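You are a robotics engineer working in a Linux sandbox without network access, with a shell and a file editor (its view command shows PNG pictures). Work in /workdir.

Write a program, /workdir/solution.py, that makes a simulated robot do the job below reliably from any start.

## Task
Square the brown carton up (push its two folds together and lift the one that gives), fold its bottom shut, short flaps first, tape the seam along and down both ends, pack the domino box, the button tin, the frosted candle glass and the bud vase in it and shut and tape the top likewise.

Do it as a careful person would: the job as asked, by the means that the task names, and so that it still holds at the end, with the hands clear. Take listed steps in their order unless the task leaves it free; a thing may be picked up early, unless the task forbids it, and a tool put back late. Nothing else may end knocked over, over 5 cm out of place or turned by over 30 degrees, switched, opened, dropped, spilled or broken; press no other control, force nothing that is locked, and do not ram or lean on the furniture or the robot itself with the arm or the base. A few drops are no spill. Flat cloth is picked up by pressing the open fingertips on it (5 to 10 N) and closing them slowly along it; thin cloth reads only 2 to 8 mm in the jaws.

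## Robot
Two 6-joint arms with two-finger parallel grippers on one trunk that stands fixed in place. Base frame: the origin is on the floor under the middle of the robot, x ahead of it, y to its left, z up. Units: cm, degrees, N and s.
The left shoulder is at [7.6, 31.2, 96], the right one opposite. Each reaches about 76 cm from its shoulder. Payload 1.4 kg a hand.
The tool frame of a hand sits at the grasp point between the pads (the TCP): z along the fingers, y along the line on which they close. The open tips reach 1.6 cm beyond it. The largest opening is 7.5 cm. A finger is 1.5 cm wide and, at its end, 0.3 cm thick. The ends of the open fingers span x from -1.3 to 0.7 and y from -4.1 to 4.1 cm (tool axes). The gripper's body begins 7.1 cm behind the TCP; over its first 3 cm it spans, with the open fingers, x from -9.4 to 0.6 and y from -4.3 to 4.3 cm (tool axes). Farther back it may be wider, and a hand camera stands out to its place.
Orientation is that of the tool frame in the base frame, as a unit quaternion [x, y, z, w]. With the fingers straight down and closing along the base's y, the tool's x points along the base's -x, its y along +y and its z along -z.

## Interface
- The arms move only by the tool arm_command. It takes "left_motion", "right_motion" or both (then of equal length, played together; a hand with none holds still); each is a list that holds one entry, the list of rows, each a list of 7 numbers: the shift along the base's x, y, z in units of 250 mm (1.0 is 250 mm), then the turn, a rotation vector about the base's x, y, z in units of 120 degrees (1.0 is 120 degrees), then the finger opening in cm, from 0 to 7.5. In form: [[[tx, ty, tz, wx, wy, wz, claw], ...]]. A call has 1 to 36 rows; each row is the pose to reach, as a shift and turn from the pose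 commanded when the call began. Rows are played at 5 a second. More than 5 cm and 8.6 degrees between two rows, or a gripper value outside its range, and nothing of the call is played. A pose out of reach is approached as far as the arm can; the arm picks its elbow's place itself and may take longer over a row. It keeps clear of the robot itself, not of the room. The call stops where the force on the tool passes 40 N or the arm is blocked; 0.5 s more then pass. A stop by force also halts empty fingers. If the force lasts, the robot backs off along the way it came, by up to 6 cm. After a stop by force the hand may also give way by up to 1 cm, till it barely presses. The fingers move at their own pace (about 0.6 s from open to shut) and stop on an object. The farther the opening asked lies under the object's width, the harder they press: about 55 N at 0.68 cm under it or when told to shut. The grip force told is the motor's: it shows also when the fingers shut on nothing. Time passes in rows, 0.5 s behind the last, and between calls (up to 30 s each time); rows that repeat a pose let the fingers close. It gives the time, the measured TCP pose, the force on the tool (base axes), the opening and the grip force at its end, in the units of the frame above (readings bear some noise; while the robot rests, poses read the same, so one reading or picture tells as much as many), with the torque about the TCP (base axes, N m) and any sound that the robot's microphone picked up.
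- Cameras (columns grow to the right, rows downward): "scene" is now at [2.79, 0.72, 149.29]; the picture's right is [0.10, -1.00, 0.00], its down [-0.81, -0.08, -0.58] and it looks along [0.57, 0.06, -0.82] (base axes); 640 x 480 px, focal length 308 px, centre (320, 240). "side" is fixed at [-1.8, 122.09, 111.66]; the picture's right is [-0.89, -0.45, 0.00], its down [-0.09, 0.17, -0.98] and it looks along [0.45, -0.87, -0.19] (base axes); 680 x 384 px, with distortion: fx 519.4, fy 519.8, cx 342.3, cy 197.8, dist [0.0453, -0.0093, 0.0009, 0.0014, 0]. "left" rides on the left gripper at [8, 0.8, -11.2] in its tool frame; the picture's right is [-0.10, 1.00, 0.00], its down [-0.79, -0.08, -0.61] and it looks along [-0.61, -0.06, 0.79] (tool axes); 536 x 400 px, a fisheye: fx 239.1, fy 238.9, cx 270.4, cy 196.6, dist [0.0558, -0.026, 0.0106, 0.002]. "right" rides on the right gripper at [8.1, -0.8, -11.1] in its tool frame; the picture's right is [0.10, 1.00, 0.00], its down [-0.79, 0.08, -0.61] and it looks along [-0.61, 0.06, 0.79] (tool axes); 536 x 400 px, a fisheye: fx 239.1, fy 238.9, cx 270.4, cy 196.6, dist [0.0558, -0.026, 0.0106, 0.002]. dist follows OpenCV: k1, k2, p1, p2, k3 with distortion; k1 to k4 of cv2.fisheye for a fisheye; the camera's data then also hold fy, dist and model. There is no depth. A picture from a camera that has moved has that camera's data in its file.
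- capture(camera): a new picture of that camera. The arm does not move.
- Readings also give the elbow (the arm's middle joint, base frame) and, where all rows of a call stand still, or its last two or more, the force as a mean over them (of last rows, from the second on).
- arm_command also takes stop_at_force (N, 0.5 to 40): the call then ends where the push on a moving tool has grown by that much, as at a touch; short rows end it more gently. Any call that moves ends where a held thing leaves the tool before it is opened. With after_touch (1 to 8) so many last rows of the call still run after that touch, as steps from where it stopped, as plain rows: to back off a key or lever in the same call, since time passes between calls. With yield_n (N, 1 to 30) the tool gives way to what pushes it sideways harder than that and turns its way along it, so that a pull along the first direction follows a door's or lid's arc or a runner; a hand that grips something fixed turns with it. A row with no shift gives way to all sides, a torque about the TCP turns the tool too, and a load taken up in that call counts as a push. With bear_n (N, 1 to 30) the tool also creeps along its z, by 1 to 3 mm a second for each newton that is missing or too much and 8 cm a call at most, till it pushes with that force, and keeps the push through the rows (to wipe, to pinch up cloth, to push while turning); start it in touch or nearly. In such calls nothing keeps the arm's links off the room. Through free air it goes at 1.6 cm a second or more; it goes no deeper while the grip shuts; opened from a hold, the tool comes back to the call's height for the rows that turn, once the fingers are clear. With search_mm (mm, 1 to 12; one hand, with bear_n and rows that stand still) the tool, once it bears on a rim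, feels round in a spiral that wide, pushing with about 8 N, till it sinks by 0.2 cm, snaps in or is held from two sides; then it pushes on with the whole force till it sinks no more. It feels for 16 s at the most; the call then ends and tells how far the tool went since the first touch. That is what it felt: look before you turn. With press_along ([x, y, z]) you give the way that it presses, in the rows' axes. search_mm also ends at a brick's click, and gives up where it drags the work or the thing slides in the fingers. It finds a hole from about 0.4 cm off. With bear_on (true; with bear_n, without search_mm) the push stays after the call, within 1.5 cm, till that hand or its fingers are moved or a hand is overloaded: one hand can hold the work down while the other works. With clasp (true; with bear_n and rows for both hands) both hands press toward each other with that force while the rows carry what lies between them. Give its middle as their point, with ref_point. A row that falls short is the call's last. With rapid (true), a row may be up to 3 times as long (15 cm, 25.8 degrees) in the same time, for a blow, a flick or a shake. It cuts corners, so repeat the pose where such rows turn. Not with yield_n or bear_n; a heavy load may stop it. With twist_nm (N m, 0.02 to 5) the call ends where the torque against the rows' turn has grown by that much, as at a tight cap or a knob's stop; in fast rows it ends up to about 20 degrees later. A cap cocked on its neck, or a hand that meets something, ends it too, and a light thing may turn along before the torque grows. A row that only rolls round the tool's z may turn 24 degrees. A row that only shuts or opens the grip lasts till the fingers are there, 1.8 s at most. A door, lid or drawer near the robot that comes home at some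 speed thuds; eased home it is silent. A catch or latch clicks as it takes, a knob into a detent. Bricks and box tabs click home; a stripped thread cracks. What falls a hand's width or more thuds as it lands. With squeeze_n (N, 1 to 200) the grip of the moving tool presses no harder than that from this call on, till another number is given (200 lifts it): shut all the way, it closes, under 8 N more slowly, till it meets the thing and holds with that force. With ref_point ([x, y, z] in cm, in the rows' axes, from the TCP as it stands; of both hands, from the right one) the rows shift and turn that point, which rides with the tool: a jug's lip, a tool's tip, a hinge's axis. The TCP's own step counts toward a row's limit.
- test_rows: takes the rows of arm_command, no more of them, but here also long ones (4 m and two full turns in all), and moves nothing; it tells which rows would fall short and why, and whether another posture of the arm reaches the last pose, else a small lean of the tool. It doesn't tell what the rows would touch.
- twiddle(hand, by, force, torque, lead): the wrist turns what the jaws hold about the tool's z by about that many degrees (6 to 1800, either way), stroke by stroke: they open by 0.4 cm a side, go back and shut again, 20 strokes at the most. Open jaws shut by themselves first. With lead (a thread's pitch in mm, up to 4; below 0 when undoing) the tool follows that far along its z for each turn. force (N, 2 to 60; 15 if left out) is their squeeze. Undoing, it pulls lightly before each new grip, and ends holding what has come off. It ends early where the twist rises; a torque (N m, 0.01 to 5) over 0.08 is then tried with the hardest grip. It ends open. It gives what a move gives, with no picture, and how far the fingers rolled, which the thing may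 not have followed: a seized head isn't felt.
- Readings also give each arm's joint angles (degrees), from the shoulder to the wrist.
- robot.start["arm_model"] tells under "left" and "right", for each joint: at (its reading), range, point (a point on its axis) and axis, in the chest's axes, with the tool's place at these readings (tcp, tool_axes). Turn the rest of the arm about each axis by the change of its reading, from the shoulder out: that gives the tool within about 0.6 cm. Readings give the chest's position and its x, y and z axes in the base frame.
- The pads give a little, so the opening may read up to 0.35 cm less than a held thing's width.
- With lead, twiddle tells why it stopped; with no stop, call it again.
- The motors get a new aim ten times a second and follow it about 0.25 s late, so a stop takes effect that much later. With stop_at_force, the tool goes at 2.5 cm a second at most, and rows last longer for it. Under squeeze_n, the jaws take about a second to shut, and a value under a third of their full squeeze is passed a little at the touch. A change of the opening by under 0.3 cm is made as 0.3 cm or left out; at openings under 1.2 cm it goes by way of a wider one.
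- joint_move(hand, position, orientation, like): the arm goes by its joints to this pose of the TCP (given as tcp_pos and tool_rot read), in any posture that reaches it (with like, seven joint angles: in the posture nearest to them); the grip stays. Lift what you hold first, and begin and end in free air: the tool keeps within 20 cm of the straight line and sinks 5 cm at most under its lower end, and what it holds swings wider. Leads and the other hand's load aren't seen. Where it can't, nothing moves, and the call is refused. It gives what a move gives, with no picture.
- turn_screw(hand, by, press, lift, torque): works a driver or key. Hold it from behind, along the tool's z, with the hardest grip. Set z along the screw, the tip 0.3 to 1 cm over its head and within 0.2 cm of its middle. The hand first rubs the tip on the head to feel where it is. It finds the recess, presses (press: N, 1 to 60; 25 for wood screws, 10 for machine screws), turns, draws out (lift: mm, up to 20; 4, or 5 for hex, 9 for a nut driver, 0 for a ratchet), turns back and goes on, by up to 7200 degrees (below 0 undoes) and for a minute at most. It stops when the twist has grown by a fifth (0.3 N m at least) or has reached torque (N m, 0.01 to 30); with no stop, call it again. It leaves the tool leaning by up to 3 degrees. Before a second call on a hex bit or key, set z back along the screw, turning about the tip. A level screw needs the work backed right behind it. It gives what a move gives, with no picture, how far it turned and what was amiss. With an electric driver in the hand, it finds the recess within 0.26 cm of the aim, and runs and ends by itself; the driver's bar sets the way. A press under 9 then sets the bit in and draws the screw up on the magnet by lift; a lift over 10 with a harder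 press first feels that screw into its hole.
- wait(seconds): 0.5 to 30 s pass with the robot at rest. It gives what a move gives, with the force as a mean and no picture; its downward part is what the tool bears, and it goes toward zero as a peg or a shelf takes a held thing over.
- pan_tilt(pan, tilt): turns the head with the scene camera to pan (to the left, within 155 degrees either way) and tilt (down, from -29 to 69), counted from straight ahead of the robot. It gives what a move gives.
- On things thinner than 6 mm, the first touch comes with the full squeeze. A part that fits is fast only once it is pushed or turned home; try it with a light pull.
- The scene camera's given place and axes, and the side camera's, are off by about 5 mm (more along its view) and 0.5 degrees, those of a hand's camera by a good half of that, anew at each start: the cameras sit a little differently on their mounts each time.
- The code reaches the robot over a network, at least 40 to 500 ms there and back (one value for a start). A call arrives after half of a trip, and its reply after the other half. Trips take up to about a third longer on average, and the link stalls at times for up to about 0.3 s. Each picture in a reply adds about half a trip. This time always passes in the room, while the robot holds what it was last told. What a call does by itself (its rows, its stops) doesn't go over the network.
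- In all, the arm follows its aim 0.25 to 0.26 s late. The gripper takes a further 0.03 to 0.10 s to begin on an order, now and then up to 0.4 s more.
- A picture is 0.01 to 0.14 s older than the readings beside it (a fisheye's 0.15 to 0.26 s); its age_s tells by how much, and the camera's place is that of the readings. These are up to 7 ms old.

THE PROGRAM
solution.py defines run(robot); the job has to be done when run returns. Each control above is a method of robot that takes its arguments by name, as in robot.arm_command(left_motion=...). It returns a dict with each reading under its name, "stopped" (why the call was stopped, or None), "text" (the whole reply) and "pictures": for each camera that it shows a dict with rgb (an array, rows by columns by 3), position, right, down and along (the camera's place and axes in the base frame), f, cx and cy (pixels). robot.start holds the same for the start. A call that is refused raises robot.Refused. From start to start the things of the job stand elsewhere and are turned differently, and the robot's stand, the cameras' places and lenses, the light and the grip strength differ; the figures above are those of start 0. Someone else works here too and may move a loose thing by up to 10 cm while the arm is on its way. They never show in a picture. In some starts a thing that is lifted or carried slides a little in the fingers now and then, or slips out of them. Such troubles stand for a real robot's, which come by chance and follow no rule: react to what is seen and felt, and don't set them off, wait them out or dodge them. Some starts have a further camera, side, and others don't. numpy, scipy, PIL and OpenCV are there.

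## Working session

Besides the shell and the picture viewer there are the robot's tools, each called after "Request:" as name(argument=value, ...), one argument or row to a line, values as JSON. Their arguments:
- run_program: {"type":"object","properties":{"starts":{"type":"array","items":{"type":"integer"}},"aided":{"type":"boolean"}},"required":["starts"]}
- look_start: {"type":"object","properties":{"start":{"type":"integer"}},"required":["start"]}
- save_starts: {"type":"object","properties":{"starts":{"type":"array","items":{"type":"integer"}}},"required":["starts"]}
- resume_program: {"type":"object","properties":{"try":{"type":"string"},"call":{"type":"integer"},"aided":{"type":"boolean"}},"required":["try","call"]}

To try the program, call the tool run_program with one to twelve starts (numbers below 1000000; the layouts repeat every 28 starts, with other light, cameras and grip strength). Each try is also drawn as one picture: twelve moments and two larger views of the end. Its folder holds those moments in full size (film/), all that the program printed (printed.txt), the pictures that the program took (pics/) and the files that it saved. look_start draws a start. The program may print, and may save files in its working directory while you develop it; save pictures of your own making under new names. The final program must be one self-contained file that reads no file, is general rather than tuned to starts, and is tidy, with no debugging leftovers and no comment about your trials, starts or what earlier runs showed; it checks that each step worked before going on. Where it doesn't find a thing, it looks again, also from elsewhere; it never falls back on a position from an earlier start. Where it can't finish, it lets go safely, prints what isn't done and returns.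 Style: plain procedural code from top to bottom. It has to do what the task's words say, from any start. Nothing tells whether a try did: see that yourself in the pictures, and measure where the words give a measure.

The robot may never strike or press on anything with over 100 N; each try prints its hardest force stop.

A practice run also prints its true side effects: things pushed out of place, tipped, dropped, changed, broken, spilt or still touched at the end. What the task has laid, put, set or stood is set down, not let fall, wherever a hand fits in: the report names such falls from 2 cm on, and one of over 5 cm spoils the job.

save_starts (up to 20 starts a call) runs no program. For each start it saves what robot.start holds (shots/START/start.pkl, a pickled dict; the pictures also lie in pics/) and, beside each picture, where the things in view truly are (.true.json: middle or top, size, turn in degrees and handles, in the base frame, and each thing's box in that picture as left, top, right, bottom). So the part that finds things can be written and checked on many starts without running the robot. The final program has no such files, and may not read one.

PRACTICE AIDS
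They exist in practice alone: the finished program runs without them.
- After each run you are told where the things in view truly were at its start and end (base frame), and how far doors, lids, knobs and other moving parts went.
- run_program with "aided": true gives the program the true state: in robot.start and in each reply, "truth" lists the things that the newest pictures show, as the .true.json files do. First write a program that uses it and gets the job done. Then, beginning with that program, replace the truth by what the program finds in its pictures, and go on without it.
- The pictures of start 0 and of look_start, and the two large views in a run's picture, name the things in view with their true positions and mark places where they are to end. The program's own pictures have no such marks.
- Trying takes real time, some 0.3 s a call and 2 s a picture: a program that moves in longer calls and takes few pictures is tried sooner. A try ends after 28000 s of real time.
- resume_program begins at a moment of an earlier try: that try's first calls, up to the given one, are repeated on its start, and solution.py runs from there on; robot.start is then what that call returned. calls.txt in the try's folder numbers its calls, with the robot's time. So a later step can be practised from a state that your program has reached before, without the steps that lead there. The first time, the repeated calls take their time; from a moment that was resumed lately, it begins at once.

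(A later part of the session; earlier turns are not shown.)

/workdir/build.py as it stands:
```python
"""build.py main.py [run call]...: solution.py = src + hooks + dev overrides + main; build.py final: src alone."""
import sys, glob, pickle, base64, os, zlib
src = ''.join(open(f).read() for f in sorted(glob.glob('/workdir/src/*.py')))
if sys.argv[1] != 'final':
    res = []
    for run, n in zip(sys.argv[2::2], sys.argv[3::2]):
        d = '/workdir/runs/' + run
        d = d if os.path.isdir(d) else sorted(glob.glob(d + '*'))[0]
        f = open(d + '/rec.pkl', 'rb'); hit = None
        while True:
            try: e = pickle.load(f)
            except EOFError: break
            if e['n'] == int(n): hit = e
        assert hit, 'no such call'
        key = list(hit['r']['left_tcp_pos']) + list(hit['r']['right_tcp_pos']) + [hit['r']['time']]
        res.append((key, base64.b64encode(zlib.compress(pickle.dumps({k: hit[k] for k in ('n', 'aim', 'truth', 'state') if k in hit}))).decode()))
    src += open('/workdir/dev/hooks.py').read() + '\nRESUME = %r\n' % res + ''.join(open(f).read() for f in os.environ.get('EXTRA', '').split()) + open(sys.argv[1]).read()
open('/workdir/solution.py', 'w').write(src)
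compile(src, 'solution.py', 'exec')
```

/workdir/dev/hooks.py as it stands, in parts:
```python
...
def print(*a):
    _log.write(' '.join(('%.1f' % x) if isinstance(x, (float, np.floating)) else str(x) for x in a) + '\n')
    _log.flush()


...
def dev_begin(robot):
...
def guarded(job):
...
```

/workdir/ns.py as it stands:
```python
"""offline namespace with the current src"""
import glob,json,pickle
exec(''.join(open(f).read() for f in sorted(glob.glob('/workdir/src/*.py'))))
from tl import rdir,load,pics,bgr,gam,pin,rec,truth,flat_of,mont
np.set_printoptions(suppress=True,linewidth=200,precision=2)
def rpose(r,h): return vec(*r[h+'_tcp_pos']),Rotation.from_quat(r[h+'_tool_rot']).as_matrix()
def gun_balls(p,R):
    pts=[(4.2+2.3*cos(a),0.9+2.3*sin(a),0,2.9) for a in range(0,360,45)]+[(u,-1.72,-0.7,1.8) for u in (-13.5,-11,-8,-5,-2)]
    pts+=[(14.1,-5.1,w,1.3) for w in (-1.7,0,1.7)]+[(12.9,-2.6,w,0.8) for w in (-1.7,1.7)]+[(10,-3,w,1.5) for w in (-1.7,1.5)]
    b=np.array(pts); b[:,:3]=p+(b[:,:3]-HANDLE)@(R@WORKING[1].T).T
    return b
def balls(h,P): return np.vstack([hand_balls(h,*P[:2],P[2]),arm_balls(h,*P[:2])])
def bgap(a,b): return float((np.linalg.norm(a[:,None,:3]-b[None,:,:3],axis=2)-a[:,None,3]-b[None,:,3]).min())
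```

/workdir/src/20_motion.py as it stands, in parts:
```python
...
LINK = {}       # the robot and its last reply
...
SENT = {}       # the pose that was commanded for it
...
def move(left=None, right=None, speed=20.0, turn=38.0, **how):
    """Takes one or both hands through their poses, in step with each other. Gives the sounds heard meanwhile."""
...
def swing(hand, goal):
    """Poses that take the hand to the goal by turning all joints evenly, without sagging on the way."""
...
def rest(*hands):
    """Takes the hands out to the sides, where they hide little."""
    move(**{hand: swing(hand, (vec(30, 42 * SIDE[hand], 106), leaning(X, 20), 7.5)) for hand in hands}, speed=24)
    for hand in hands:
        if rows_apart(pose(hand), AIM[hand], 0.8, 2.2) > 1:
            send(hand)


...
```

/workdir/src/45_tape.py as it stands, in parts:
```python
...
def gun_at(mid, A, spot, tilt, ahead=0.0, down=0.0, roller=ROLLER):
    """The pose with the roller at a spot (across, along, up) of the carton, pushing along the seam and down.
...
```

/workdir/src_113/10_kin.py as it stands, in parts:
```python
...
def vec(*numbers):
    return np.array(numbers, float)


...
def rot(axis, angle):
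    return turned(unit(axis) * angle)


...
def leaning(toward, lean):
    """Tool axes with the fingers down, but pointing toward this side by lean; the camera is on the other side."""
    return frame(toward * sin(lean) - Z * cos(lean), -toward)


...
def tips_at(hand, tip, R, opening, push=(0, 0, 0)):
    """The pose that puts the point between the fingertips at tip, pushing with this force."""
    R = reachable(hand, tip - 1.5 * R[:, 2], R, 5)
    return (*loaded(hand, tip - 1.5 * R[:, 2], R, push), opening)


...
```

```bash
cd /workdir && cat dev/hooks.py; cat ev.py; cat t14.py
```

```text
# ================================================================ development hooks (not in the final program)
import json, pickle, traceback
np.set_printoptions(suppress=True, linewidth=250, precision=1)
DEV = {'n': 0, 'truth': {}, 'fresh': {}}
_log = open('log.txt', 'w')
_print = print


def print(*a):
    _log.write(' '.join(('%.1f' % x) if isinstance(x, (float, np.floating)) else str(x) for x in a) + '\n')
    _log.flush()


def _note(r):
    if r.get('truth') is not None:
        DEV['fresh'] = {t['name']: t for t in r['truth']}
        DEV['truth'].update(DEV['fresh'])


_STATE = ('AIM', 'SENT', 'HEADING', 'LAG', 'WORLD', 'LOAD', 'EDGES', 'CARTON', 'PLACES', 'PACKED', 'GREEN', 'OFFSET', 'SIZE', 'TRIED', 'TAKEN', 'GUESSES', 'STEP')
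STEP = {'done': 0, 'at': 0}
_call = call


def _keep():
    with open('rec.pkl', 'ab') as f:
        pickle.dump({'n': DEV['n'], 'aim': AIM, 'r': {k: v for k, v in LINK['reply'].items() if k != 'pictures'}, 'truth': DEV['truth'], 'fresh': list(DEV['fresh']),
                     'state': {k: globals()[k] for k in _STATE if k in globals()}}, f)


def call(name, **kw):
    r = _call(name, **kw)
    DEV['n'] += 1
    _note(r)
    if name == 'arm_command':
        s = '#%d t=%.0f' % (DEV['n'], r['time'])
        for h in SIDE:
            if h + '_motion' in kw:
                p, R = pose(h)
                s += ' | %s %s e%s r%s F%s g%.2f' % (h[0].upper(), p, p - AIM[h][0], rotvec(R @ AIM[h][1].T).round(0), felt(h).round(0), opening(h))
        extra = [l[:150] for l in r['text'].split('\n') if not l.startswith(('left_', 'right_', 'time', 'chest', 'head', 'left joints', 'right joints', 'stop'))]
        print(s, (r['stopped'] or '')[:90], extra or '')
    else:
        print('#%d %s %s' % (DEV['n'], name, kw.get('camera', '')))
        _keep()
    return r


_move = move


def move(*a, **kw):
    try:
        return _move(*a, **kw)
    finally:
        _keep()


def mark(tag):
    print('MARK', tag, DEV['n'], 't=%.0f' % LINK['reply']['time'])
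    _keep()


def angles(tag=''):
    T = DEV['fresh']
    if not T:
        return
    f = lambda n: '%.0f' % T['brown carton ' + n]['now'] if 'brown carton ' + n in T else '-'
    w = [('%.1f' % (T[n]['now'] if 'back' not in n else 180 - T[n]['now'])) for n in T if 'wall' in n][:1]
    b = true_box() if 'brown carton' in T and 'brown carton back wall' in T else None
    if not w:
        return
    print('   ', tag, 'wall', *w, 'bot', *[f(s + ' bottom flap') for s in ('front', 'back', 'left', 'right')], *(['top'] + [f(s + ' top flap') for s in ('front', 'back', 'left', 'right')] if CARTON.get('shut') else []),
          *([b[0], b[1]] if b else []))


def true_box(near=0):
    T = DEV['truth']
    if 'brown carton back wall' not in T or 'brown carton' not in T:
        return None
    a, b = vec(*T['brown carton']['centre']), vec(*T['brown carton back wall']['centre'])
    return (a + b) / 2, near + wrap(bearing(b - a) - near, 180)


def tell(*names):
    for n, t in sorted(DEV['truth'].items()):
        if any(k in n + '$' for k in names):
            print('   ', n, *[('%s=%s' % (k[0], t[k])) for k in ('centre', 'yaw', 'tilt', 'now') if k in t])


def snap(camera):
    return call('capture', camera=camera)['pictures'][camera]


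def dev_begin(robot):
    begin(robot)
    _note(robot.start)
    if RESUME:
        import base64, zlib
        key = vec(*robot.start['left_tcp_pos'], *robot.start['right_tcp_pos'], robot.start['time'])
        e = pickle.loads(zlib.decompress(base64.b64decode(min(RESUME, key=lambda r: np.linalg.norm(key - r[0]))[1])))
        DEV['n'] = e['n']
        DEV['truth'] = {**e['truth'], **DEV['truth']}
        if 'state' in e:
            for k, v in e['state'].items():
                if k in ('PACKED', 'OFFSET', 'GUESSES'):
                    globals()[k][:] = v
                elif k in globals():
                    globals()[k].update(v)
        STEP['at'] = 0
        for c in [CARTON] + GUESSES:
            if c:
                c['stance'] = next(s for s in (LYING, STANDING, ON_END) if np.allclose(s, c['stance']))
        for h in SIDE:
            LOAD[h] = LOAD[h] if LOAD[h][0] else EMPTY


def wall(n):
    return vec(*DEV['truth']['brown carton' + n]['centre'])


def body():
    T = DEV['truth']
    if not all('brown carton' + n in T for n in ('', ' back wall', ' left wall', ' right wall')):
        return
    m = (wall('') + wall(' back wall')) / 2
    y = unit(wall(' back wall') - wall(''))
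    fresh = [n for n in ('left', 'right') if 'brown carton %s wall' % n in DEV['fresh']]
    x = unit(m - wall(' left wall')) if 'right' not in fresh else unit(wall(' right wall') - m)
    print('    body', m, 'long', x.round(2).tolist(), 'across', y.round(2).tolist())


def roll_log(step, at, trim, words):
    print('ROLL', np.round(step, 1), '->', at, 'trim', trim, [words] if words else '')


_look = look


def look():
    shown = _look()
    T, out = DEV['fresh'], []
    for n in list(THINGS) + ['tall shaker', 'short shaker', 'tape gun']:
        t = T.get(n) or T.get('red ' + n)
        if n not in PACKED:
            e = '?' if not t or n not in WORLD else '%s%s' % ((WORLD[n][0][:2] - vec(*t['centre'][:2])).round(1).tolist(), '' if is_round(n) else ' %.0f' % wrap(WORLD[n][1] - t['yaw'], 360 if 'gun' in n else 180))
            out.append('%s%s %s' % (n.split()[0 if 'shaker' in n else -1], '' if n in shown else ' UNSEEN', e))
    print('    look', '; '.join(out))
    return shown


_see_carton = see_carton
_fit_carton = fit_carton


def fit_carton(*a, **k):
    r = _fit_carton(*a, **k)
    DEV.setdefault('fits', []).append(r)
    return r


def see_carton():
    DEV['fits'] = []
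    try:
        return _see_carton()
    finally:
        b = carton_error()
        print('    see', *['%.0f/%.2f' % f[:2] for f in DEV['fits'][:3]], '(%d)' % len(DEV['fits']), vec(*CARTON['mid']), 'turn', CARTON['turn'], 'shear', CARTON['shear'], 'flaps', np.round(CARTON['flaps']).tolist(),
              *(['ERR', *b] if b else []))
        if b:
            angles()


def carton_error():
    P = np.array([t['centre'] for n, t in DEV['fresh'].items() if 'carton' in n and 'inside' not in n])
    if len(P) < 3:
        return None
    M = carton_panels(carton_numbers())[0].mean(1)
    Q = M[np.linalg.norm(P[:, None] - M, axis=2).argmin(1)]
    p, q = (P - P.mean(0))[:, :2], (Q - Q.mean(0))[:, :2]
    return (Q - P).mean(0), np.degrees(np.arctan2((p[:, 0] * q[:, 1] - p[:, 1] * q[:, 0]).sum(), (p * q).sum())), 'max', np.linalg.norm(Q - P, axis=1).max()


_insist = insist


def insist(tries, step, *a):
    STEP['at'] += 1
    if STEP['at'] <= STEP['done']:
        return True
    if STEP['at'] > DEV.get('last', 99):
        raise SystemError('stop')
    def logged(*a):
        mark('%d %s %s' % (STEP['at'], step.__name__, a[0] if a and isinstance(a[0], str) else ''))
        try:
            return step(*a)
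        except Trouble as t:
            _print('%s t=%.0f: %s' % (step.__name__, LINK['reply']['time'], str(t)[:70]))
            print('IN', ' '.join('%s:%d' % (f.name, f.lineno) for f in traceback.extract_tb(t.__traceback__)[1:-2]))
            raise
    ok = _insist(tries, logged, *a)
    if ok:
        STEP['done'] = STEP['at']
    else:
        _print('GAVE UP', step.__name__)
    return ok


def guarded(job):
    def run(robot):
        try:
            job(robot)
        except Exception:
            print(traceback.format_exc())
            _print(traceback.format_exc().split('\n')[-2][-150:])
        finally:
            print('END', DEV['n'], 't=%.0f' % LINK['reply']['time'])
    return run
import ns,re; from ns import *
def caps(run,cam='scene'):
    d=rdir(run)
    nums=[int(m.group(1)) for m in re.finditer(r'#(\d+) capture '+cam,open(d+'/log.txt').read())]
    fs=[f for f in pics(run,cam) if '/000_' not in f][-len(nums):] if nums else []
    R={}
    for e in rec(run): R.setdefault(e['n'],e)
    return [(n,f,R[n]) for n,f in zip(nums,fs)]
def draw(raw,p,best,size=300):
    P=carton_panels(best)[0]; q=project(p,P.reshape(-1,3)); c=(q.min(0)+q.max(0))/2; h=max(np.ptp(q,axis=0))/2+14; k=size/2/h
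    a=cv2.warpAffine(gam(bgr(raw['rgb']),0.75),np.column_stack([np.eye(2),h-c])*k,(size,size),flags=cv2.INTER_CUBIC)
    m=P.mean(1); v=dict(p,tints=a,f=p['f']*k,cx=(p['cx']-c[0]+h)*k,cy=(p['cy']-c[1]+h)*k)
    lab=paint(v,P[np.argsort(m[:,2]-np.linalg.norm(m-p['position'],axis=1))])
    a[:-1,:-1][(lab[1:,:-1]!=lab[:-1,:-1])|(lab[:-1,1:]!=lab[:-1,:-1])]=(255,0,0)
    return a
def restore(e):
    for k,v in e['state'].items():
        if k in('PACKED','OFFSET','GUESSES'): getattr(ns,k)[:]=v
        elif hasattr(ns,k): getattr(ns,k).clear(); getattr(ns,k).update(v)
    for c in [CARTON]+GUESSES:
        if c: c['stance']=next(s for s in (LYING,STANDING,ON_END) if np.allclose(s,c['stance']))
"""gaps between commanded poses of both arms in the recorded tape strokes"""
import sys; from ev import *
def names(h,P):
    a=hand_balls(h,*P[:2],P[2]); n=['finger']*len(a); n[-41:]=['plate']*30+['motor']*5+['stem']*5+['cam']
    return np.vstack([a,arm_balls(h,*P[:2])]), n+['wrist']*3+['fore']*7+['upper']*7
def gap(L,Rr):
    a,na=names('left',L); b,nb=names('right',Rr)
    D=np.linalg.norm(a[:,None,:3]-b[None,:,:3],axis=2)-a[:,None,3]-b[None,:,3]; i,j=np.unravel_index(D.argmin(),D.shape)
    return D[i,j],'%s-%s'%(na[i],nb[j]),a[i,:3],b[j,:3]
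if __name__=='__main__':
  for run in sys.argv[1:]:
    L={}
    for l in open(rdir(run)+'/log.txt'):
        m=re.match(r'#(\d+) ',l)
        if m: n=int(m.group(1))
        if l.startswith('ROLL'): L[n]=re.sub(r'\s+',' ',l[5:l.index('->')])
    seen=set(); best=[]
    for e in rec(run):
        n=e['n']
        if n in L and n not in seen:
            seen.add(n); S=e['state']['SENT']; A=e['aim']
            g=gap((*S['left'],A['left'][2]),(*S['right'],2.2)); r=gap((*rpose(e['r'],'left'),A['left'][2]),(*rpose(e['r'],'right'),2.2))
            m=gap((*rpose(e['r'],'left'),A['left'][2]),(*S['right'],2.2))
            best.append((g[0],n,L[n],g[1],g[2].round(0),g[3].round(0),'real %.1f %s'%r[:2],'mixed %.1f'%m[0]))
    print(run)
    for b in sorted(best,key=lambda b:b[0])[:3]: print('   %.1f'%b[0],*b[1:])
```

```bash
cd /workdir && grep -v '^#' runs/118_start4/log.txt | grep -n "MARK" | tail -25 | cut -c1-200; grep -v '^#' runs/118_start4/log.txt | awk '/MARK 20/{f=1} f' | cut -c1-220 | head -80
```

```text
325:MARK 15 pack domino box 365 t=676
328:MARK 16 pack button tin 366 t=676
344:MARK 16 pack button tin 381 t=708
347:MARK 17 pack bud vase 382 t=708
363:MARK 17 pack bud vase 397 t=740
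366:MARK 18 pack frosted candle glass 398 t=740
382:MARK 18 pack frosted candle glass 418 t=782
398:MARK 18 pack frosted candle glass 433 t=812
401:MARK 19 shut_short_flaps  434 t=812
426:MARK 19 shut_short_flaps  451 t=840
449:MARK 19 shut_short_flaps  467 t=864
455:MARK 19 shut_short_flaps  474 t=884
466:MARK 19 shut_short_flaps  485 t=907
469:MARK 20 shut_long_flaps  486 t=907
475:MARK 20 shut_long_flaps  494 t=928
481:MARK 20 shut_long_flaps  502 t=946
487:MARK 20 shut_long_flaps  510 t=963
493:MARK 20 shut_long_flaps  518 t=980
499:MARK 20 shut_long_flaps  526 t=998
505:MARK 20 shut_long_flaps  534 t=1016
511:MARK 20 shut_long_flaps  542 t=1034
517:MARK 20 shut_long_flaps  550 t=1052
523:MARK 20 shut_long_flaps  558 t=1070
529:MARK 21 move_gun gun home 566 t=1088
534:MARK 21 move_gun gun home 579 t=1107
MARK 20 shut_long_flaps  486 t=907
    see 4258/0.97 (1) [46.  -5.1 79.1] turn 0.4 shear -2.0 flaps [28.0, -2.0, 98.0, 98.0] ERR [ 0.4 -0.  -0.3] 1.2 max 1.1
     wall 87.6 bot - - - - top -1 - 89 -
     wall 87.6 bot 90 90 90 - top 2 28 89 88 [46.1 -4.8 79.2] 3.3
     wall 87.6 bot 90 90 90 - top -4 28 89 88 [43.7  4.2 79.2] 80.2
     wall 87.6 bot 90 90 90 - top -1 28 89 88 [43.6  4.3 79.2] 80.6
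MARK 20 shut_long_flaps  494 t=928
    see 3440/0.96 2789/0.76 (2) [43.9  4.4 79.1] turn 79.5 shear -2.0 flaps [43.0, 1.0, 84.0, 90.0] ERR [ 0.1 -0.1 -0.2] -1.9 max 1.1
     wall 87.6 bot - - - - top -1 28 - 88 [43.6  4.3 79.2] 80.6
     wall 87.6 bot 90 90 90 - top -1 28 89 88 [43.5  5.3 79.2] 83.2
     wall 87.6 bot 90 90 90 - top -4 28 89 88 [43.   4.7 79.2] 83.7
     wall 87.6 bot 90 90 90 - top -1 28 89 88 [43.   4.7 79.2] 83.7
MARK 20 shut_long_flaps  502 t=946
    see 3514/0.96 3521/0.96 (2) [43.2  4.8 79.1] turn 82.3 shear -2.0 flaps [43.0, 4.0, 84.0, 88.0] ERR [ 0.  -0.1 -0.2] -2.0 max 1.1
     wall 87.6 bot - - - - top -1 28 - 88 [43.   4.7 79.2] 83.7
     wall 87.6 bot 90 90 90 - top -1 28 89 88 [43.   5.4 79.2] 85.9
     wall 87.6 bot 90 90 90 - top -4 28 89 88 [43.2  4.8 79.2] 84.8
     wall 87.6 bot 90 90 90 - top -1 28 89 88 [43.2  4.8 79.2] 84.8
MARK 20 shut_long_flaps  510 t=963
    see 3498/0.96 3501/0.96 (2) [43.4  4.9 79.1] turn 83.6 shear -2.0 flaps [42.0, 4.0, 84.0, 88.0] ERR [ 0.1 -0.1 -0.2] -1.7 max 1.0
     wall 87.6 bot - - - - top -1 28 - 88 [43.2  4.8 79.2] 84.8
     wall 87.6 bot 90 90 90 - top -1 28 89 88 [43.   5.7 79.2] 87.4
     wall 87.6 bot 90 90 90 - top -4 28 89 88 [43.1  4.7 79.2] 84.8
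     wall 87.6 bot 90 90 90 - top -1 28 89 88 [43.1  4.7 79.2] 84.8
MARK 20 shut_long_flaps  518 t=980
    see 3481/0.96 3482/0.96 (2) [43.2  4.7 79.1] turn 83.2 shear -2.0 flaps [42.0, 4.0, 83.0, 88.0] ERR [ 0.  -0.1 -0.2] -2.1 max 1.1
     wall 87.6 bot - - - - top -1 28 - 88 [43.1  4.7 79.2] 84.8
     wall 87.6 bot 90 90 90 - top -1 28 89 88 [43.   5.4 79.2] 86.7
     wall 87.6 bot 90 90 90 - top -3 28 89 88 [43.2  4.7 79.2] 84.8
     wall 87.6 bot 90 90 90 - top -1 28 89 88 [43.2  4.7 79.2] 84.8
MARK 20 shut_long_flaps  526 t=998
    see 3494/0.96 3495/0.96 (2) [43.3  4.7 79.1] turn 83.2 shear -2.0 flaps [42.0, 4.0, 83.0, 88.0] ERR [ 0.  -0.1 -0.2] -2.2 max 1.1
     wall 87.6 bot - - - - top -1 28 - 88 [43.2  4.7 79.2] 84.8
     wall 87.6 bot 90 90 90 - top -1 28 89 88 [43.   5.5 79.2] 87.0
     wall 87.6 bot 90 90 90 - top -3 28 89 88 [43.   4.8 79.2] 85.1
     wall 87.6 bot 90 90 90 - top -1 28 89 88 [43.   4.8 79.2] 85.1
MARK 20 shut_long_flaps  534 t=1016
    see 3507/0.96 3511/0.96 (2) [43.2  4.8 79.1] turn 84.0 shear -2.0 flaps [42.0, 4.0, 83.0, 88.0] ERR [ 0.1 -0.1 -0.2] -1.7 max 1.0
     wall 87.6 bot - - - - top -1 28 - 88 [43.   4.8 79.2] 85.1
     wall 87.6 bot 90 90 90 - top -2 28 89 88 [42.9  5.6 79.2] 87.8
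     wall 87.6 bot 90 90 90 - top -4 28 89 88 [43.1  4.9 79.2] 85.5
     wall 87.6 bot 90 90 90 - top -1 28 89 88 [43.1  4.9 79.2] 85.5
MARK 20 shut_long_flaps  542 t=1034
    see 3521/0.96 3515/0.96 (2) [43.2  5.  79.1] turn 84.4 shear -2.0 flaps [42.0, 4.0, 83.0, 88.0] ERR [ 0.  -0.1 -0.2] -1.7 max 1.0
     wall 87.6 bot - - - - top -1 28 - 88 [43.1  4.9 79.2] 85.5
     wall 87.6 bot 90 90 90 - top -1 28 89 88 [42.9  5.8 79.2] 88.5
     wall 87.6 bot 90 90 90 - top -4 28 89 88 [43.2  4.8 79.2] 84.8
     wall 87.6 bot 90 90 90 - top -1 28 89 88 [43.2  4.8 79.2] 84.8
MARK 20 shut_long_flaps  550 t=1052
    see 3457/0.96 3460/0.96 (2) [43.4  4.9 79.1] turn 83.6 shear -2.0 flaps [42.0, 4.0, 83.0, 88.0] ERR [ 0.1 -0.1 -0.2] -1.8 max 1.1
     wall 87.6 bot - - - - top -1 28 - 88 [43.2  4.8 79.2] 84.8
     wall 87.6 bot 90 90 90 - top -1 28 89 88 [43.   5.5 79.2] 87.4
     wall 87.6 bot 90 90 90 - top -3 28 89 88 [43.1  4.5 79.2] 85.1
     wall 87.6 bot 90 90 90 - top -1 28 89 88 [43.1  4.5 79.2] 85.1
MARK 20 shut_long_flaps  558 t=1070
    see 3461/0.96 3461/0.96 (2) [43.4  4.6 79.1] turn 83.6 shear -2.0 flaps [42.0, 4.0, 83.0, 88.0] ERR [ 0.1 -0.1 -0.2] -1.9 max 1.1
     wall 87.6 bot - - - - top -1 28 - 88 [43.1  4.5 79.2] 85.1
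     wall 87.6 bot 90 90 90 - top -1 28 89 88 [43.   5.3 79.2] 87.4
     wall 87.6 bot 90 90 90 - top -3 28 89 88 [43.   4.9 79.2] 85.5
     wall 87.6 bot 90 90 90 - top -1 28 89 88 [43.   4.8 79.2] 85.5
MARK 21 move_gun gun home 566 t=1088
    look tall [0.0, 0.2] -1; short [-0.2, 0.2] 0; gun [0.4, 0.0] 2
hand sees tape gun 7.4 [-0.  -0.6  0. ] 0.0 [ 0.3 -0.4 -0. ]
width tape gun 21.8
    red tape gun c=[36.9, -45.7, 76.9] y=30.0 t=0
MARK 21 move_gun gun home 579 t=1107
    look tall [0.0, 0.2] -2; short [-0.2, 0.2] 2; gun [0.5, -0.0] 2
Not done: folding the long top flaps, taping the top
END 580 t=1107
```

```bash
cd /workdir && ./py t14.py 118_start17 118_start23 118_start22 118_start24 118_start4 118_start16 113_start21 112_start1 2>&1 | cut -c1-200; grep -h "held" runs/118_start{17,23,22,24,4,16}/log.txt | cut -c1-120
```

```text
118_start17
   3.4 467 [-3. 6.7 72. 0. 9. ]  wrist-finger [ 39.   4. 107.] [ 45.  -0. 109.] real 3.0 wrist-finger mixed 1.8
   3.6 252 [-3. 6.7 72. 0. 9. ]  wrist-finger [ 38.   3. 107.] [ 44.  -1. 109.] real 3.0 wrist-finger mixed 1.9
   3.7 338 [-3. 6.7 72. 0. 9. ]  wrist-finger [ 39.   4. 107.] [ 45.  -0. 109.] real 3.6 wrist-finger mixed 2.7
118_start23
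   4.0 260 [-3. 6.7 72. 0. 9. ]  wrist-finger [ 39.   2. 107.] [ 46.  -3. 109.] real 4.0 wrist-finger mixed 3.1
   4.0 377 [-3. 6.7 72. 0. 9. ]  wrist-finger [ 40.   2. 106.] [ 46.  -3. 108.] real 4.0 wrist-finger mixed 3.0
   4.2 494 [-3. 6.7 72. 0. 9. ]  wrist-finger [ 41.   3. 106.] [ 46.  -3. 109.] real 4.5 wrist-finger mixed 3.8
118_start22
   4.1 265 [-3. 6.7 72. 0. 9. ]  wrist-finger [ 38.   4. 107.] [ 45.  -1. 108.] real 4.0 wrist-finger mixed 3.2
   4.2 263 [-7.5 6.7 73. 0. 9. ]  wrist-finger [ 42.  -1. 105.] [ 49.  -6. 109.] real 3.3 wrist-finger mixed 2.1
   4.2 324 [-3. 6.7 72. 0. 9. ]  wrist-finger [ 38.   4. 107.] [ 44.  -2. 108.] real 4.6 wrist-finger mixed 3.8
118_start24
   4.1 517 [-3. 6.7 72. 0. 9. ]  wrist-finger [ 31.   7. 101.] [ 39.   3. 102.] real 4.0 wrist-finger mixed 2.4
   4.4 259 [-3. 6.7 72. 0. 9. ]  wrist-finger [ 36.  -0. 107.] [ 44.  -3. 109.] real 4.1 wrist-finger mixed 2.8
   4.7 515 [-7.5 6.7 73. 0. 9. ]  wrist-finger [36.  4. 99.] [ 44.   1. 103.] real 4.1 wrist-plate mixed 2.6
118_start4
   3.9 287 [-3. 6.7 72. 0. 9. ]  wrist-finger [ 39.   2. 106.] [ 46.  -2. 109.] real 3.3 wrist-finger mixed 2.1
   4.5 285 [-7.5 6.7 73. 0. 9. ]  wrist-finger [ 44.  -2. 104.] [ 51.  -5. 110.] real 2.7 wrist-finger mixed 1.5
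   6.3 295 [11. 6.7 40. 0. 3. ]  fore-finger [ 32.  15. 108.] [ 26.   6. 111.] real 6.1 fore-finger mixed 5.7
118_start16
   4.0 525 [-3. 6.7 72. 0. 9. ]  wrist-finger [ 32.   8. 101.] [ 39.   4. 103.] real 3.6 wrist-finger mixed 2.1
   4.1 269 [-3. 6.7 72. 0. 9. ]  wrist-finger [ 36.   5. 107.] [ 43.   1. 109.] real 3.7 wrist-finger mixed 2.4
   4.2 267 [-7.5 6.7 73. 0. 9. ]  wrist-finger [ 40.   1. 105.] [ 47.  -2. 110.] real 3.2 wrist-finger mixed 1.9
113_start21
112_start1
   4.0 534 [-3. 6.7 72. 0. 9. ]  wrist-finger [ 32.   6. 100.] [ 40.   3. 102.] real 3.7 wrist-finger mixed 2.3
   4.6 532 [-7.5 6.7 73. 0. 9. ]  wrist-finger [37.  3. 99.] [ 45.  -0. 102.] real 3.7 wrist-finger mixed 2.1
   4.8 279 [-3. 6.7 72. 0. 9. ]  wrist-finger [ 37.  -2. 106.] [ 45.  -5. 110.] real 4.1 wrist-finger mixed 3.0
held 8.7 [47.5 -2.2 71.  -2.  89.2 77.2 90.  90. ] [-0.2  0.2 -0.6]
held 8.4 [47.6 -2.  70.8 -2.  90.  66.8 90.  90. ] [ 0.2  0.1 -0.4]
held 8.6 [47.9 -2.  70.3 -2.  90.  90.  90.  90. ] [ 0.1  0.1 -0.8]
held 8.6 [47.7 -1.9 70.3 -2.  90.  67.5 90.  90. ] [-0.1  0.1 -0.4]
held 8.6 [47.9 -1.9 70.1 -2.  90.  67.5 90.  90. ] [ 0.   0.1 -0.4]
held 8.8 [48.  -1.9 69.9 -2.  90.  90.  90.  90. ] [0.  0.1 0. ]
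held 8.2 [47.5 -4.9 66.1 -2.  90.  90.  90.  90. ] [ 0.   0.2 -0.6]
held 8.4 [47.7 -4.9 65.7 -2.  81.8 90.  90.  90. ] [ 0.2  0.1 -0.4]
held 8.4 [47.9 -4.8 65.1 -2.  84.  90.  90.  90. ] [ 0.1  0.2 -0.8]
held 8.6 [48.3 -4.8 64.8 -2.  87.  90.  90.  90. ] [ 0.2  0.1 -0.4]
held 8.7 [48.5 -4.6 64.4 -2.  89.2 90.  90.  90. ] [ 0.2  0.1 -0.6]
held 8.2 [46.7 -2.9 67.5 -2.  90.8 93.8 90.  90. ] [-0.1  0.1 -0.9]
held 7.8 [46.8 -2.9 67.3 -2.  90.  96.  89.2 90. ] [ 0.1  0.  -0.4]
#418 t=782 | L [ 51.9  20.3 100.4] e[ 9.7 29.1  4.3] r[26.  4. 60.] F[  8. -36. -26.] g0.73 stopped in row 12 (left hand
Trouble: stopped in row 12 (left hand): the held thing left the tool; the commanded pose is now the measured one
#609 t=1145 | R [ 40.  -42.6 101.7] e[ -8.4 -31.4  -8.9] r[-84. -99.  98.] F[ 66.  68. -44.] g0.00 stopped in row 5 (rig
Trouble: stopped in row 5 (right hand): the held thing left the tool; the commanded pose is now the measured one
held 6.5 [46.3 -3.7 78.3 -2.  90.  90.  90.  90. ] [-0.2  0.3 -0.6]
held 6.4 [42.5  2.9 80.1 -2.  91.5 90.  90.  90. ] [0.2 0.1 0. ]
held 7.9 [49.1 -2.7 75.8 -2.  90.  90.  90.  90. ] [ 0.1  0.4 -1.1]
held 7.8 [45.3 -0.1 73.4 -2.  90.8 90.  90.  90. ] [-0.1  0.1 -0.8]
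held 7.3 [42.6  3.  76.1 -2.  91.5 90.  90.  90. ] [0.2 0.1 0. ]
```

```bash
cd /workdir && grep -n -B12 -A14 "would meet" runs/118_start23/log.txt | head -60 | cut -c1-330
```

```text
495-     wall 88.3 bot 90 90 90 - [47.8 -5.  86.6] 64.9
496-#262 t=459 | L [55.5  7.  98. ] e[ 0.9 -0.2  0.3] r[-0. -2.  1.] F[-1.  0.  0.] g5.97  
497-#263 t=463 | L [51.8  0.7 93.8] e[ 2.9 -3.6  8.5] r[-13. -11.  -1.] F[  0.  -1. -17.] g5.91  
498-     wall 88.3 bot 90 90 90 - [47.7 -5.  86.6] 64.6
499-#264 t=466 | R [ 37.3  -0.1 109.9] e[ 3.   1.6 10.1] r[ 10. -21.   1.] F[ -2.   0. -10.] g2.19  ['heard: rip, rip']
500-ROLL [ 3.   6.7 55.   0.   9. ] -> [0.  3.  6.1] trim [ 0.2  0.5 -0.9] ['rip, rip [-0.6  0.2 -0.5]']
501-#265 t=468 | R [ 31.6   2.5 108.5] e[ 2.7  1.9 10.2] r[ 12. -18.   1.] F[ -2.   0. -10.] g2.19  ['heard: rip']
502-ROLL [ 7.   6.7 46.   0.   9. ] -> [0.  6.8 6.5] trim [ 0.2  0.7 -0.9] ['rip [-0.9  0.4 -0.5]']
503-#266 t=470 | R [ 27.4   4.2 107.6] e[1.8 1.3 8.5] r[ 10. -13.  -0.] F[ 0.  3. -9.] g2.19  ['heard: rip']
504-ROLL [10.2  6.7 41.   0.   8. ] -> [-0.2 10.2  6.5] trim [ 0.2  0.6 -0.9] ['rip [-0.9  0.4 -0.5]']
505-#267 t=475 | L [49.4 -3.2 93.6] e[ 5.3 -5.1  9.1] r[-16. -17.  -1.] F[ -2.   1. -20.] g5.88  
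506-     wall 88.3 bot 90 90 90 - [47.7 -5.  86.6] 64.6
507:#268 t=477 | R [ 26.8   4.4 107.7] e[ 1.1 -0.3  3.8] r[ 5. -4. -1.] F[ 2.  3. -4.] g2.19  ['right hand out of reach, approached as far as the arm can: row 4 (row 4: the arm would meet the other arm; short by 1.0 cm and 2.0 degrees)']
508-#269 joint_move 
509-IN seal:1664 tape:1293 go:1219
510-Trouble: a pose was out of reach
511:#270 t=478 | L [49.5 -3.4 94. ] e[  5.6  -5.6 -10. ] r[-1.  1. -0.] F[-10.  16.  32.] g5.91 | R [ 26.9   4.4 107.8] e[ 1.4  2.1 -8.2] r[ 0.  0. -0.] F[-33. -38.   7.] g2.19  ['right hand out of reach, approached as far as the arm can: row 2 (row 2: the arm would meet the other arm; short by 2.3 cm and 4.0 degrees)']
512-#271 joint_move 
513-#272 joint_move 
514-Trouble: a pose was out of reach
515-#273 t=484 | L [ 46.2   2.1 103.5] e[ 2.3  0.1 -0.5] r[ 0. -3.  1.] F[-4.  1.  2.] g7.41 | R [ 24.1   3.4 118.2] e[-1.4  1.   2.2] r[ 5. -1.  4.] F[ 4. -0. -2.] g2.19  ['heard: snap']
516-#274 t=492 | R [ 35.9 -40.9 103.1] e[ 3.4  5.8 18.2] r[-11.  -7.  31.] F[ 50.   5. -86.] g2.19  
517-#275 t=495 | R [ 32.4 -46.5  85.1] e[-0.1  0.1  0.2] r[ 1. -0. -1.] F[ 1. -0. -2.] g2.19  
518-#276 t=496 | R [ 32.5 -46.6  80. ] e[0.  0.  0.1] r[ 0. -1. -1.] F[-0. -0. -1.] g2.19  
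519-#277 t=498 | R [ 33.2 -46.7  76.4] e[ 0.7 -0.1  0.7] r[ 0. -3. -0.] F[-0. -0. -4.] g2.19  
520-#278 t=499 | R [ 33.  -46.5  76.3] e[0.5 0.1 0.2] r[ 1. -2. -1.] F[-2. -1.  0.] g2.19  
521-#279 t=500 | R [ 32.5 -46.3  76.2] e[-0.1  0.4  0.1] r[ 2. -0. -1.] F[-1. -1. -1.] g7.50  
522-#280 t=501 | R [ 33.  -46.9  79.4] e[ 0.5 -0.3  0.3] r[ 1. -1. -1.] F[-1. -0. -1.] g7.50  
523-#281 t=503 | R [ 33.2 -46.8 101.1] e[ 0.6 -0.2  0.1] r[ 0. -1. -1.] F[-2. -0.  1.] g7.50  
524-#282 t=510 | L [ 30.2  42.3 106. ] e[ 0.2  0.3 -0. ] r[ 0. -0.  0.] F[-0. -0.  1.] g7.47 | R [ 30.1 -42.  105.9] e[ 0.2 -0.  -0.1] r[ 0. -0. -1.] F[-0. -0.  1.] g7.50  
525-MARK 13 seal  282 t=510
--
595-     wall 88.4 bot 90 90 90 - [47.9 -5.  86.6] 64.6
596-#321 t=580 | L [55.4  7.  97.6] e[ 0.5 -0.1 -0.1] r[-0. -1.  1.] F[-1.  1.  1.] g6.06  
597-#322 t=584 | L [52.   0.8 93.8] e[ 2.8 -3.4  8.5] r[-13. -11.  -0.] F[  0.  -1. -17.] g5.97  
598-     wall 88.4 bot 90 90 90 - [47.9 -5.  86.6] 64.6
599-#323 t=588 | R [ 38.1  -0.5 109.8] e[ 3.2  1.6 10.2] r[  9. -21.   1.] F[ -3.  -1. -10.] g2.19  ['heard: rip, rip']
600-ROLL [ 3.   6.7 55.   0.   9. ] -> [0.3 2.5 6.2] trim [ 0.4  0.4 -0.7] ['rip, rip [-0.8  0.4 -1.1]']
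601-#324 t=590 | R [ 32.1   2.1 108.4] e[ 2.9  2.  10.3] r[ 12. -18.   1.] F[-4. -1. -9.] g2.19  ['heard: rip']
602-ROLL [ 7.   6.7 46.   0.   9. ] -> [0.2 6.6 6.5] trim [ 0.3  0.6 -0.7] ['rip [-1.1  0.5 -1.1]']
603-#325 t=591 | R [ 27.7   3.8 107.4] e[1.9 1.4 8.4] r[ 10. -13.  -0.] F[-1.  2. -9.] g2.19  ['heard: rip']
604-ROLL [10.2  6.7 41.   0.   8. ] -> [-0.   9.9  6.6] trim [ 0.3  0.7 -0.7] ['rip [-1.1  0.5 -1.1]']
605-#326 t=597 | L [49.8 -3.3 93.6] e[ 5.7 -5.3  9.3] r[-16. -18.  -1.] F[ -2.   1. -20.] g5.97  
606-     wall 88.3 bot 90 90 90 - [47.9 -5.  86.6] 64.6
607:#327 t=598 | R [ 26.7   4.2 107.6] e[ 0.9 -0.1  3.7] r[ 4. -5. -1.] F[ 2.  3. -4.] g2.19  ['right hand out of reach, approached as far as the arm can: row 5 (row 5: the arm would meet the other arm; short by 1.3 cm and 2.0 degrees)']
608-#328 joint_move 
609-IN seal:1664 tape:1293 go:1219
610-Trouble: a pose was out of reach
611:#329 t=600 | L [49.8 -3.4 94.1] e[ 5.7 -5.5 -9.9] r[-1. -1. -0.] F[-13.  17.  32.] g5.97 | R [ 26.8   4.2 107.7] e[ 1.4  2.1 -8.3] r[ 0. -0. -0.] F[-33. -38.   8.] g2.19  ['right hand out of reach, approached as far as the arm can: row 2 (row 2: the arm would meet the other arm; short by 1.5 cm and 3.0 degrees)']
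612-#330 joint_move 
613-#331 joint_move 
614-Trouble: a pose was out of reach
615-#332 t=606 | L [ 46.8   1.3 103.5] e[ 1.5  0.1 -0.5] r[ 1. -2.  1.] F[-3.  0.  2.] g7.47 | R [ 24.5   2.8 117.8] e[-0.9  0.7  1.8] r[ 4. -1.  3.] F[ 2. -1. -2.] g2.19  ['heard: snap']
616-#333 t=614 | R [ 37.2 -39.6 103.5] e[ 3.9  6.9 18.6] r[-14.  -9.  35.] F[ 52.   5. -83.] g2.19  
617-#334 t=617 | R [ 33.4 -46.4  85.4] e[0.2 0.1 0.5] r[ 1. -0. -0.] F[ 1. -0. -3.] g2.19  
618-#335 t=618 | R [ 33.7 -46.7  80.5] e[ 0.5 -0.2  0.6] r[ 0. -1. -0.] F[ 1.  0. -3.] g2.19  
619-#336 t=620 | R [ 33.6 -46.7  76.2] e[ 0.4 -0.2  0.5] r[-0. -1. -0.] F[ 0.  0. -3.] g2.19  
620-#337 t=621 | R [ 33.6 -46.6  76.2] e[ 0.3 -0.1  0.3] r[-0. -1. -1.] F[-1.  0. -1.] g2.19  
621-#338 t=622 | R [ 33.2 -46.3  76. ] e[-0.   0.2  0.1] r[ 1. -0. -1.] F[-0. -0. -1.] g7.47  
622-#339 t=623 | R [ 33.7 -46.8  79.1] e[ 0.5 -0.3  0.2] r[ 0. -1. -1.] F[-1.  0. -1.] g7.47  
```

```bash
cd /workdir && cat > dev/coll.py <<'EOF'


def run(robot):
    import re
    dev_begin(robot)
    rest('left', 'right')
    out = []
    for turn in (66, 76):
        mid, A = vec(47.7, -5, 86.6), rot(Z, turn)
        for lean, across in ((34, 2), (47, 5.7)):
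            L = tips_at('left', mid + A @ vec(across, -2, 6), leaning(-A[:, 0], lean), 6, 2.5 * A[:, 1] - 20 * Z)
            P = gun_at(mid, A, vec(-6, 10.2, 6.7), 41, 0, 8)
            move(left=swing('left', (L[0] + 10 * Z, *L[1:])) + [L])
            move(right=swing('right', (*P[:2], 2.2)))
            for start in ((0, 0, 0), (0, 0, 5), (0, 0, 10), (0, 3, 5), (0, 3, 10), (0, -5, 5), (0, -5, 10)):
                for way in ((1, 0, 0), (0.7, 0, 0.7)):
                    s, w = A @ vec(*start), A @ vec(*way)
                    shifts = [s * f for f in (0.33, 0.66)] + [s + w * 0.5 * k for k in range(34)]
                    r = robot.test_rows(right_motion=[[[*(d / 25).tolist(), 0, 0, 0, 2.2] for d in shifts]])
                    print(turn, lean, start, way, r['text'][:200].replace('\n', ' '))
                    out.append((SENT['left'], SENT['right'], shifts, r['text'], LINK['reply']['left_elbow'], LINK['reply']['right_elbow']))
            rest('right')
            move(left=(L[0] + 12 * Z, *L[1:]))
    pickle.dump(out, open('coll.pkl', 'wb'))
    rest('left', 'right')


run = guarded(run)
EOF
python build.py dev/coll.py
```

```text
(no output)
```

Request:
run_program(
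  starts=[23],
)

```text
start 23: the program ran to its end; ended at 67 s after 74 calls; force stops 0; side effects: none; picture: runs/119_start23/film.png
truly, at the start (base frame, cm): brown carton middle [38.4, -2.7, 74.2], turned -112.0 degrees; domino box middle [54.3, 48.5, 75.7], turned -58.0 degrees; brown carton inside top [34.3, -1.0, 81.8], turned -112.0 degrees; button tin middle [59.3, 9.0, 75.7], turned -89.0 degrees; frosted candle glass middle [61.7, -22.0, 77.2], turned 114.0 degrees; bud vase middle [52.8, -26.7, 77.6], turned 152.0 degrees; tall shaker middle [31.5, 26.0, 78.7], turned -81.0 degrees; brown carton back wall middle [32.8, -16.6, 75.1], turned to 178.0 degrees (shut 90.0, open 0.0); brown carton back bottom flap middle [24.6, -13.3, 75.1], turned to 0.0 degrees (shut 90.0, open 0.0); brown carton left bottom flap middle [31.8, 3.7, 74.8], turned to 0.0 degrees (shut 90.0, open 0.0); brown carton back top flap middle [41.0, -19.9, 75.1], turned to 0.0 degrees (shut 90.0, open 0.0); brown carton front bottom flap middle [30.2, 0.6, 74.2], turned to 0.0 degrees (shut 90.0, open 0.0); brown carton left wall middle [39.7, 0.6, 74.8], turned to 2.0 degrees (shut 90.0, open 0.0); brown carton front top flap middle [46.6, -6.0, 74.2], turned to 0.0 degrees (shut 90.0, open 0.0); brown carton left top flap middle [47.6, -2.6, 74.8], turned to 0.0 degrees (shut 90.0, open 0.0); short shaker middle [27.5, 40.0, 76.7], turned -101.0 degrees
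truly, at the end (base frame, cm): brown carton middle [38.4, -2.7, 74.2], turned -112.0 degrees; domino box middle [54.3, 48.5, 75.7], turned -58.0 degrees; brown carton inside top [34.3, -1.0, 81.8], turned -112.0 degrees; button tin middle [59.3, 9.0, 75.7], turned -89.0 degrees; frosted candle glass middle [61.7, -22.0, 77.2], turned 114.0 degrees; bud vase middle [52.8, -26.7, 77.6], turned 152.0 degrees; short shaker middle [27.5, 40.0, 76.7], turned -101.0 degrees; red tape gun middle [39.9, -40.8, 76.9], turned 6.0 degrees; tall shaker middle [31.5, 26.0, 78.7], turned -81.0 degrees; brown carton right top flap middle [39.4, -23.0, 74.4], turned to -0.0 degrees (shut 90.0, open 0.0); brown carton right wall middle [31.5, -19.9, 74.4], turned to 2.0 degrees (shut 90.0, open 0.0); brown carton back top flap middle [41.0, -19.9, 75.1], turned to 0.0 degrees (shut 90.0, open 0.0); brown carton back wall middle [32.8, -16.6, 75.1], turned to 178.0 degrees (shut 90.0, open 0.0); brown carton right bottom flap middle [23.6, -16.7, 74.4], turned to -0.0 degrees (shut 90.0, open 0.0); brown carton back bottom flap middle [24.6, -13.3, 75.1], turned to 0.0 degrees (shut 90.0, open 0.0)
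truly, parts that move: brown carton back wall turns from 90 (shut) to 0 (open) degrees: 178 at the start, 178 to 178 on the way, 178 at the end; brown carton back bottom flap turns from 90 (shut) to 0 (open) degrees: 0 at the start, 0 to 0 on the way, 0 at the end; brown carton left bottom flap turns from 90 (shut) to 0 (open) degrees: 0 at the start, 0 to 0 on the way, 0 at the end; brown carton back top flap turns from 90 (shut) to 0 (open) degrees: 0 at the start, 0 to 0 on the way, 0 at the end; brown carton front bottom flap turns from 90 (shut) to 0 (open) degrees: 0 at the start, 0 to 0 on the way, 0 at the end; brown carton left wall turns from 90 (shut) to 0 (open) degrees: 2 at the start, 2 to 2 on the way, 2 at the end; brown carton front top flap turns from 90 (shut) to 0 (open) degrees: 0 at the start, 0 to 0 on the way, 0 at the end; brown carton left top flap turns from 90 (shut) to 0 (open) degrees: 0 at the start, 0 to 0 on the way, 0 at the end
```

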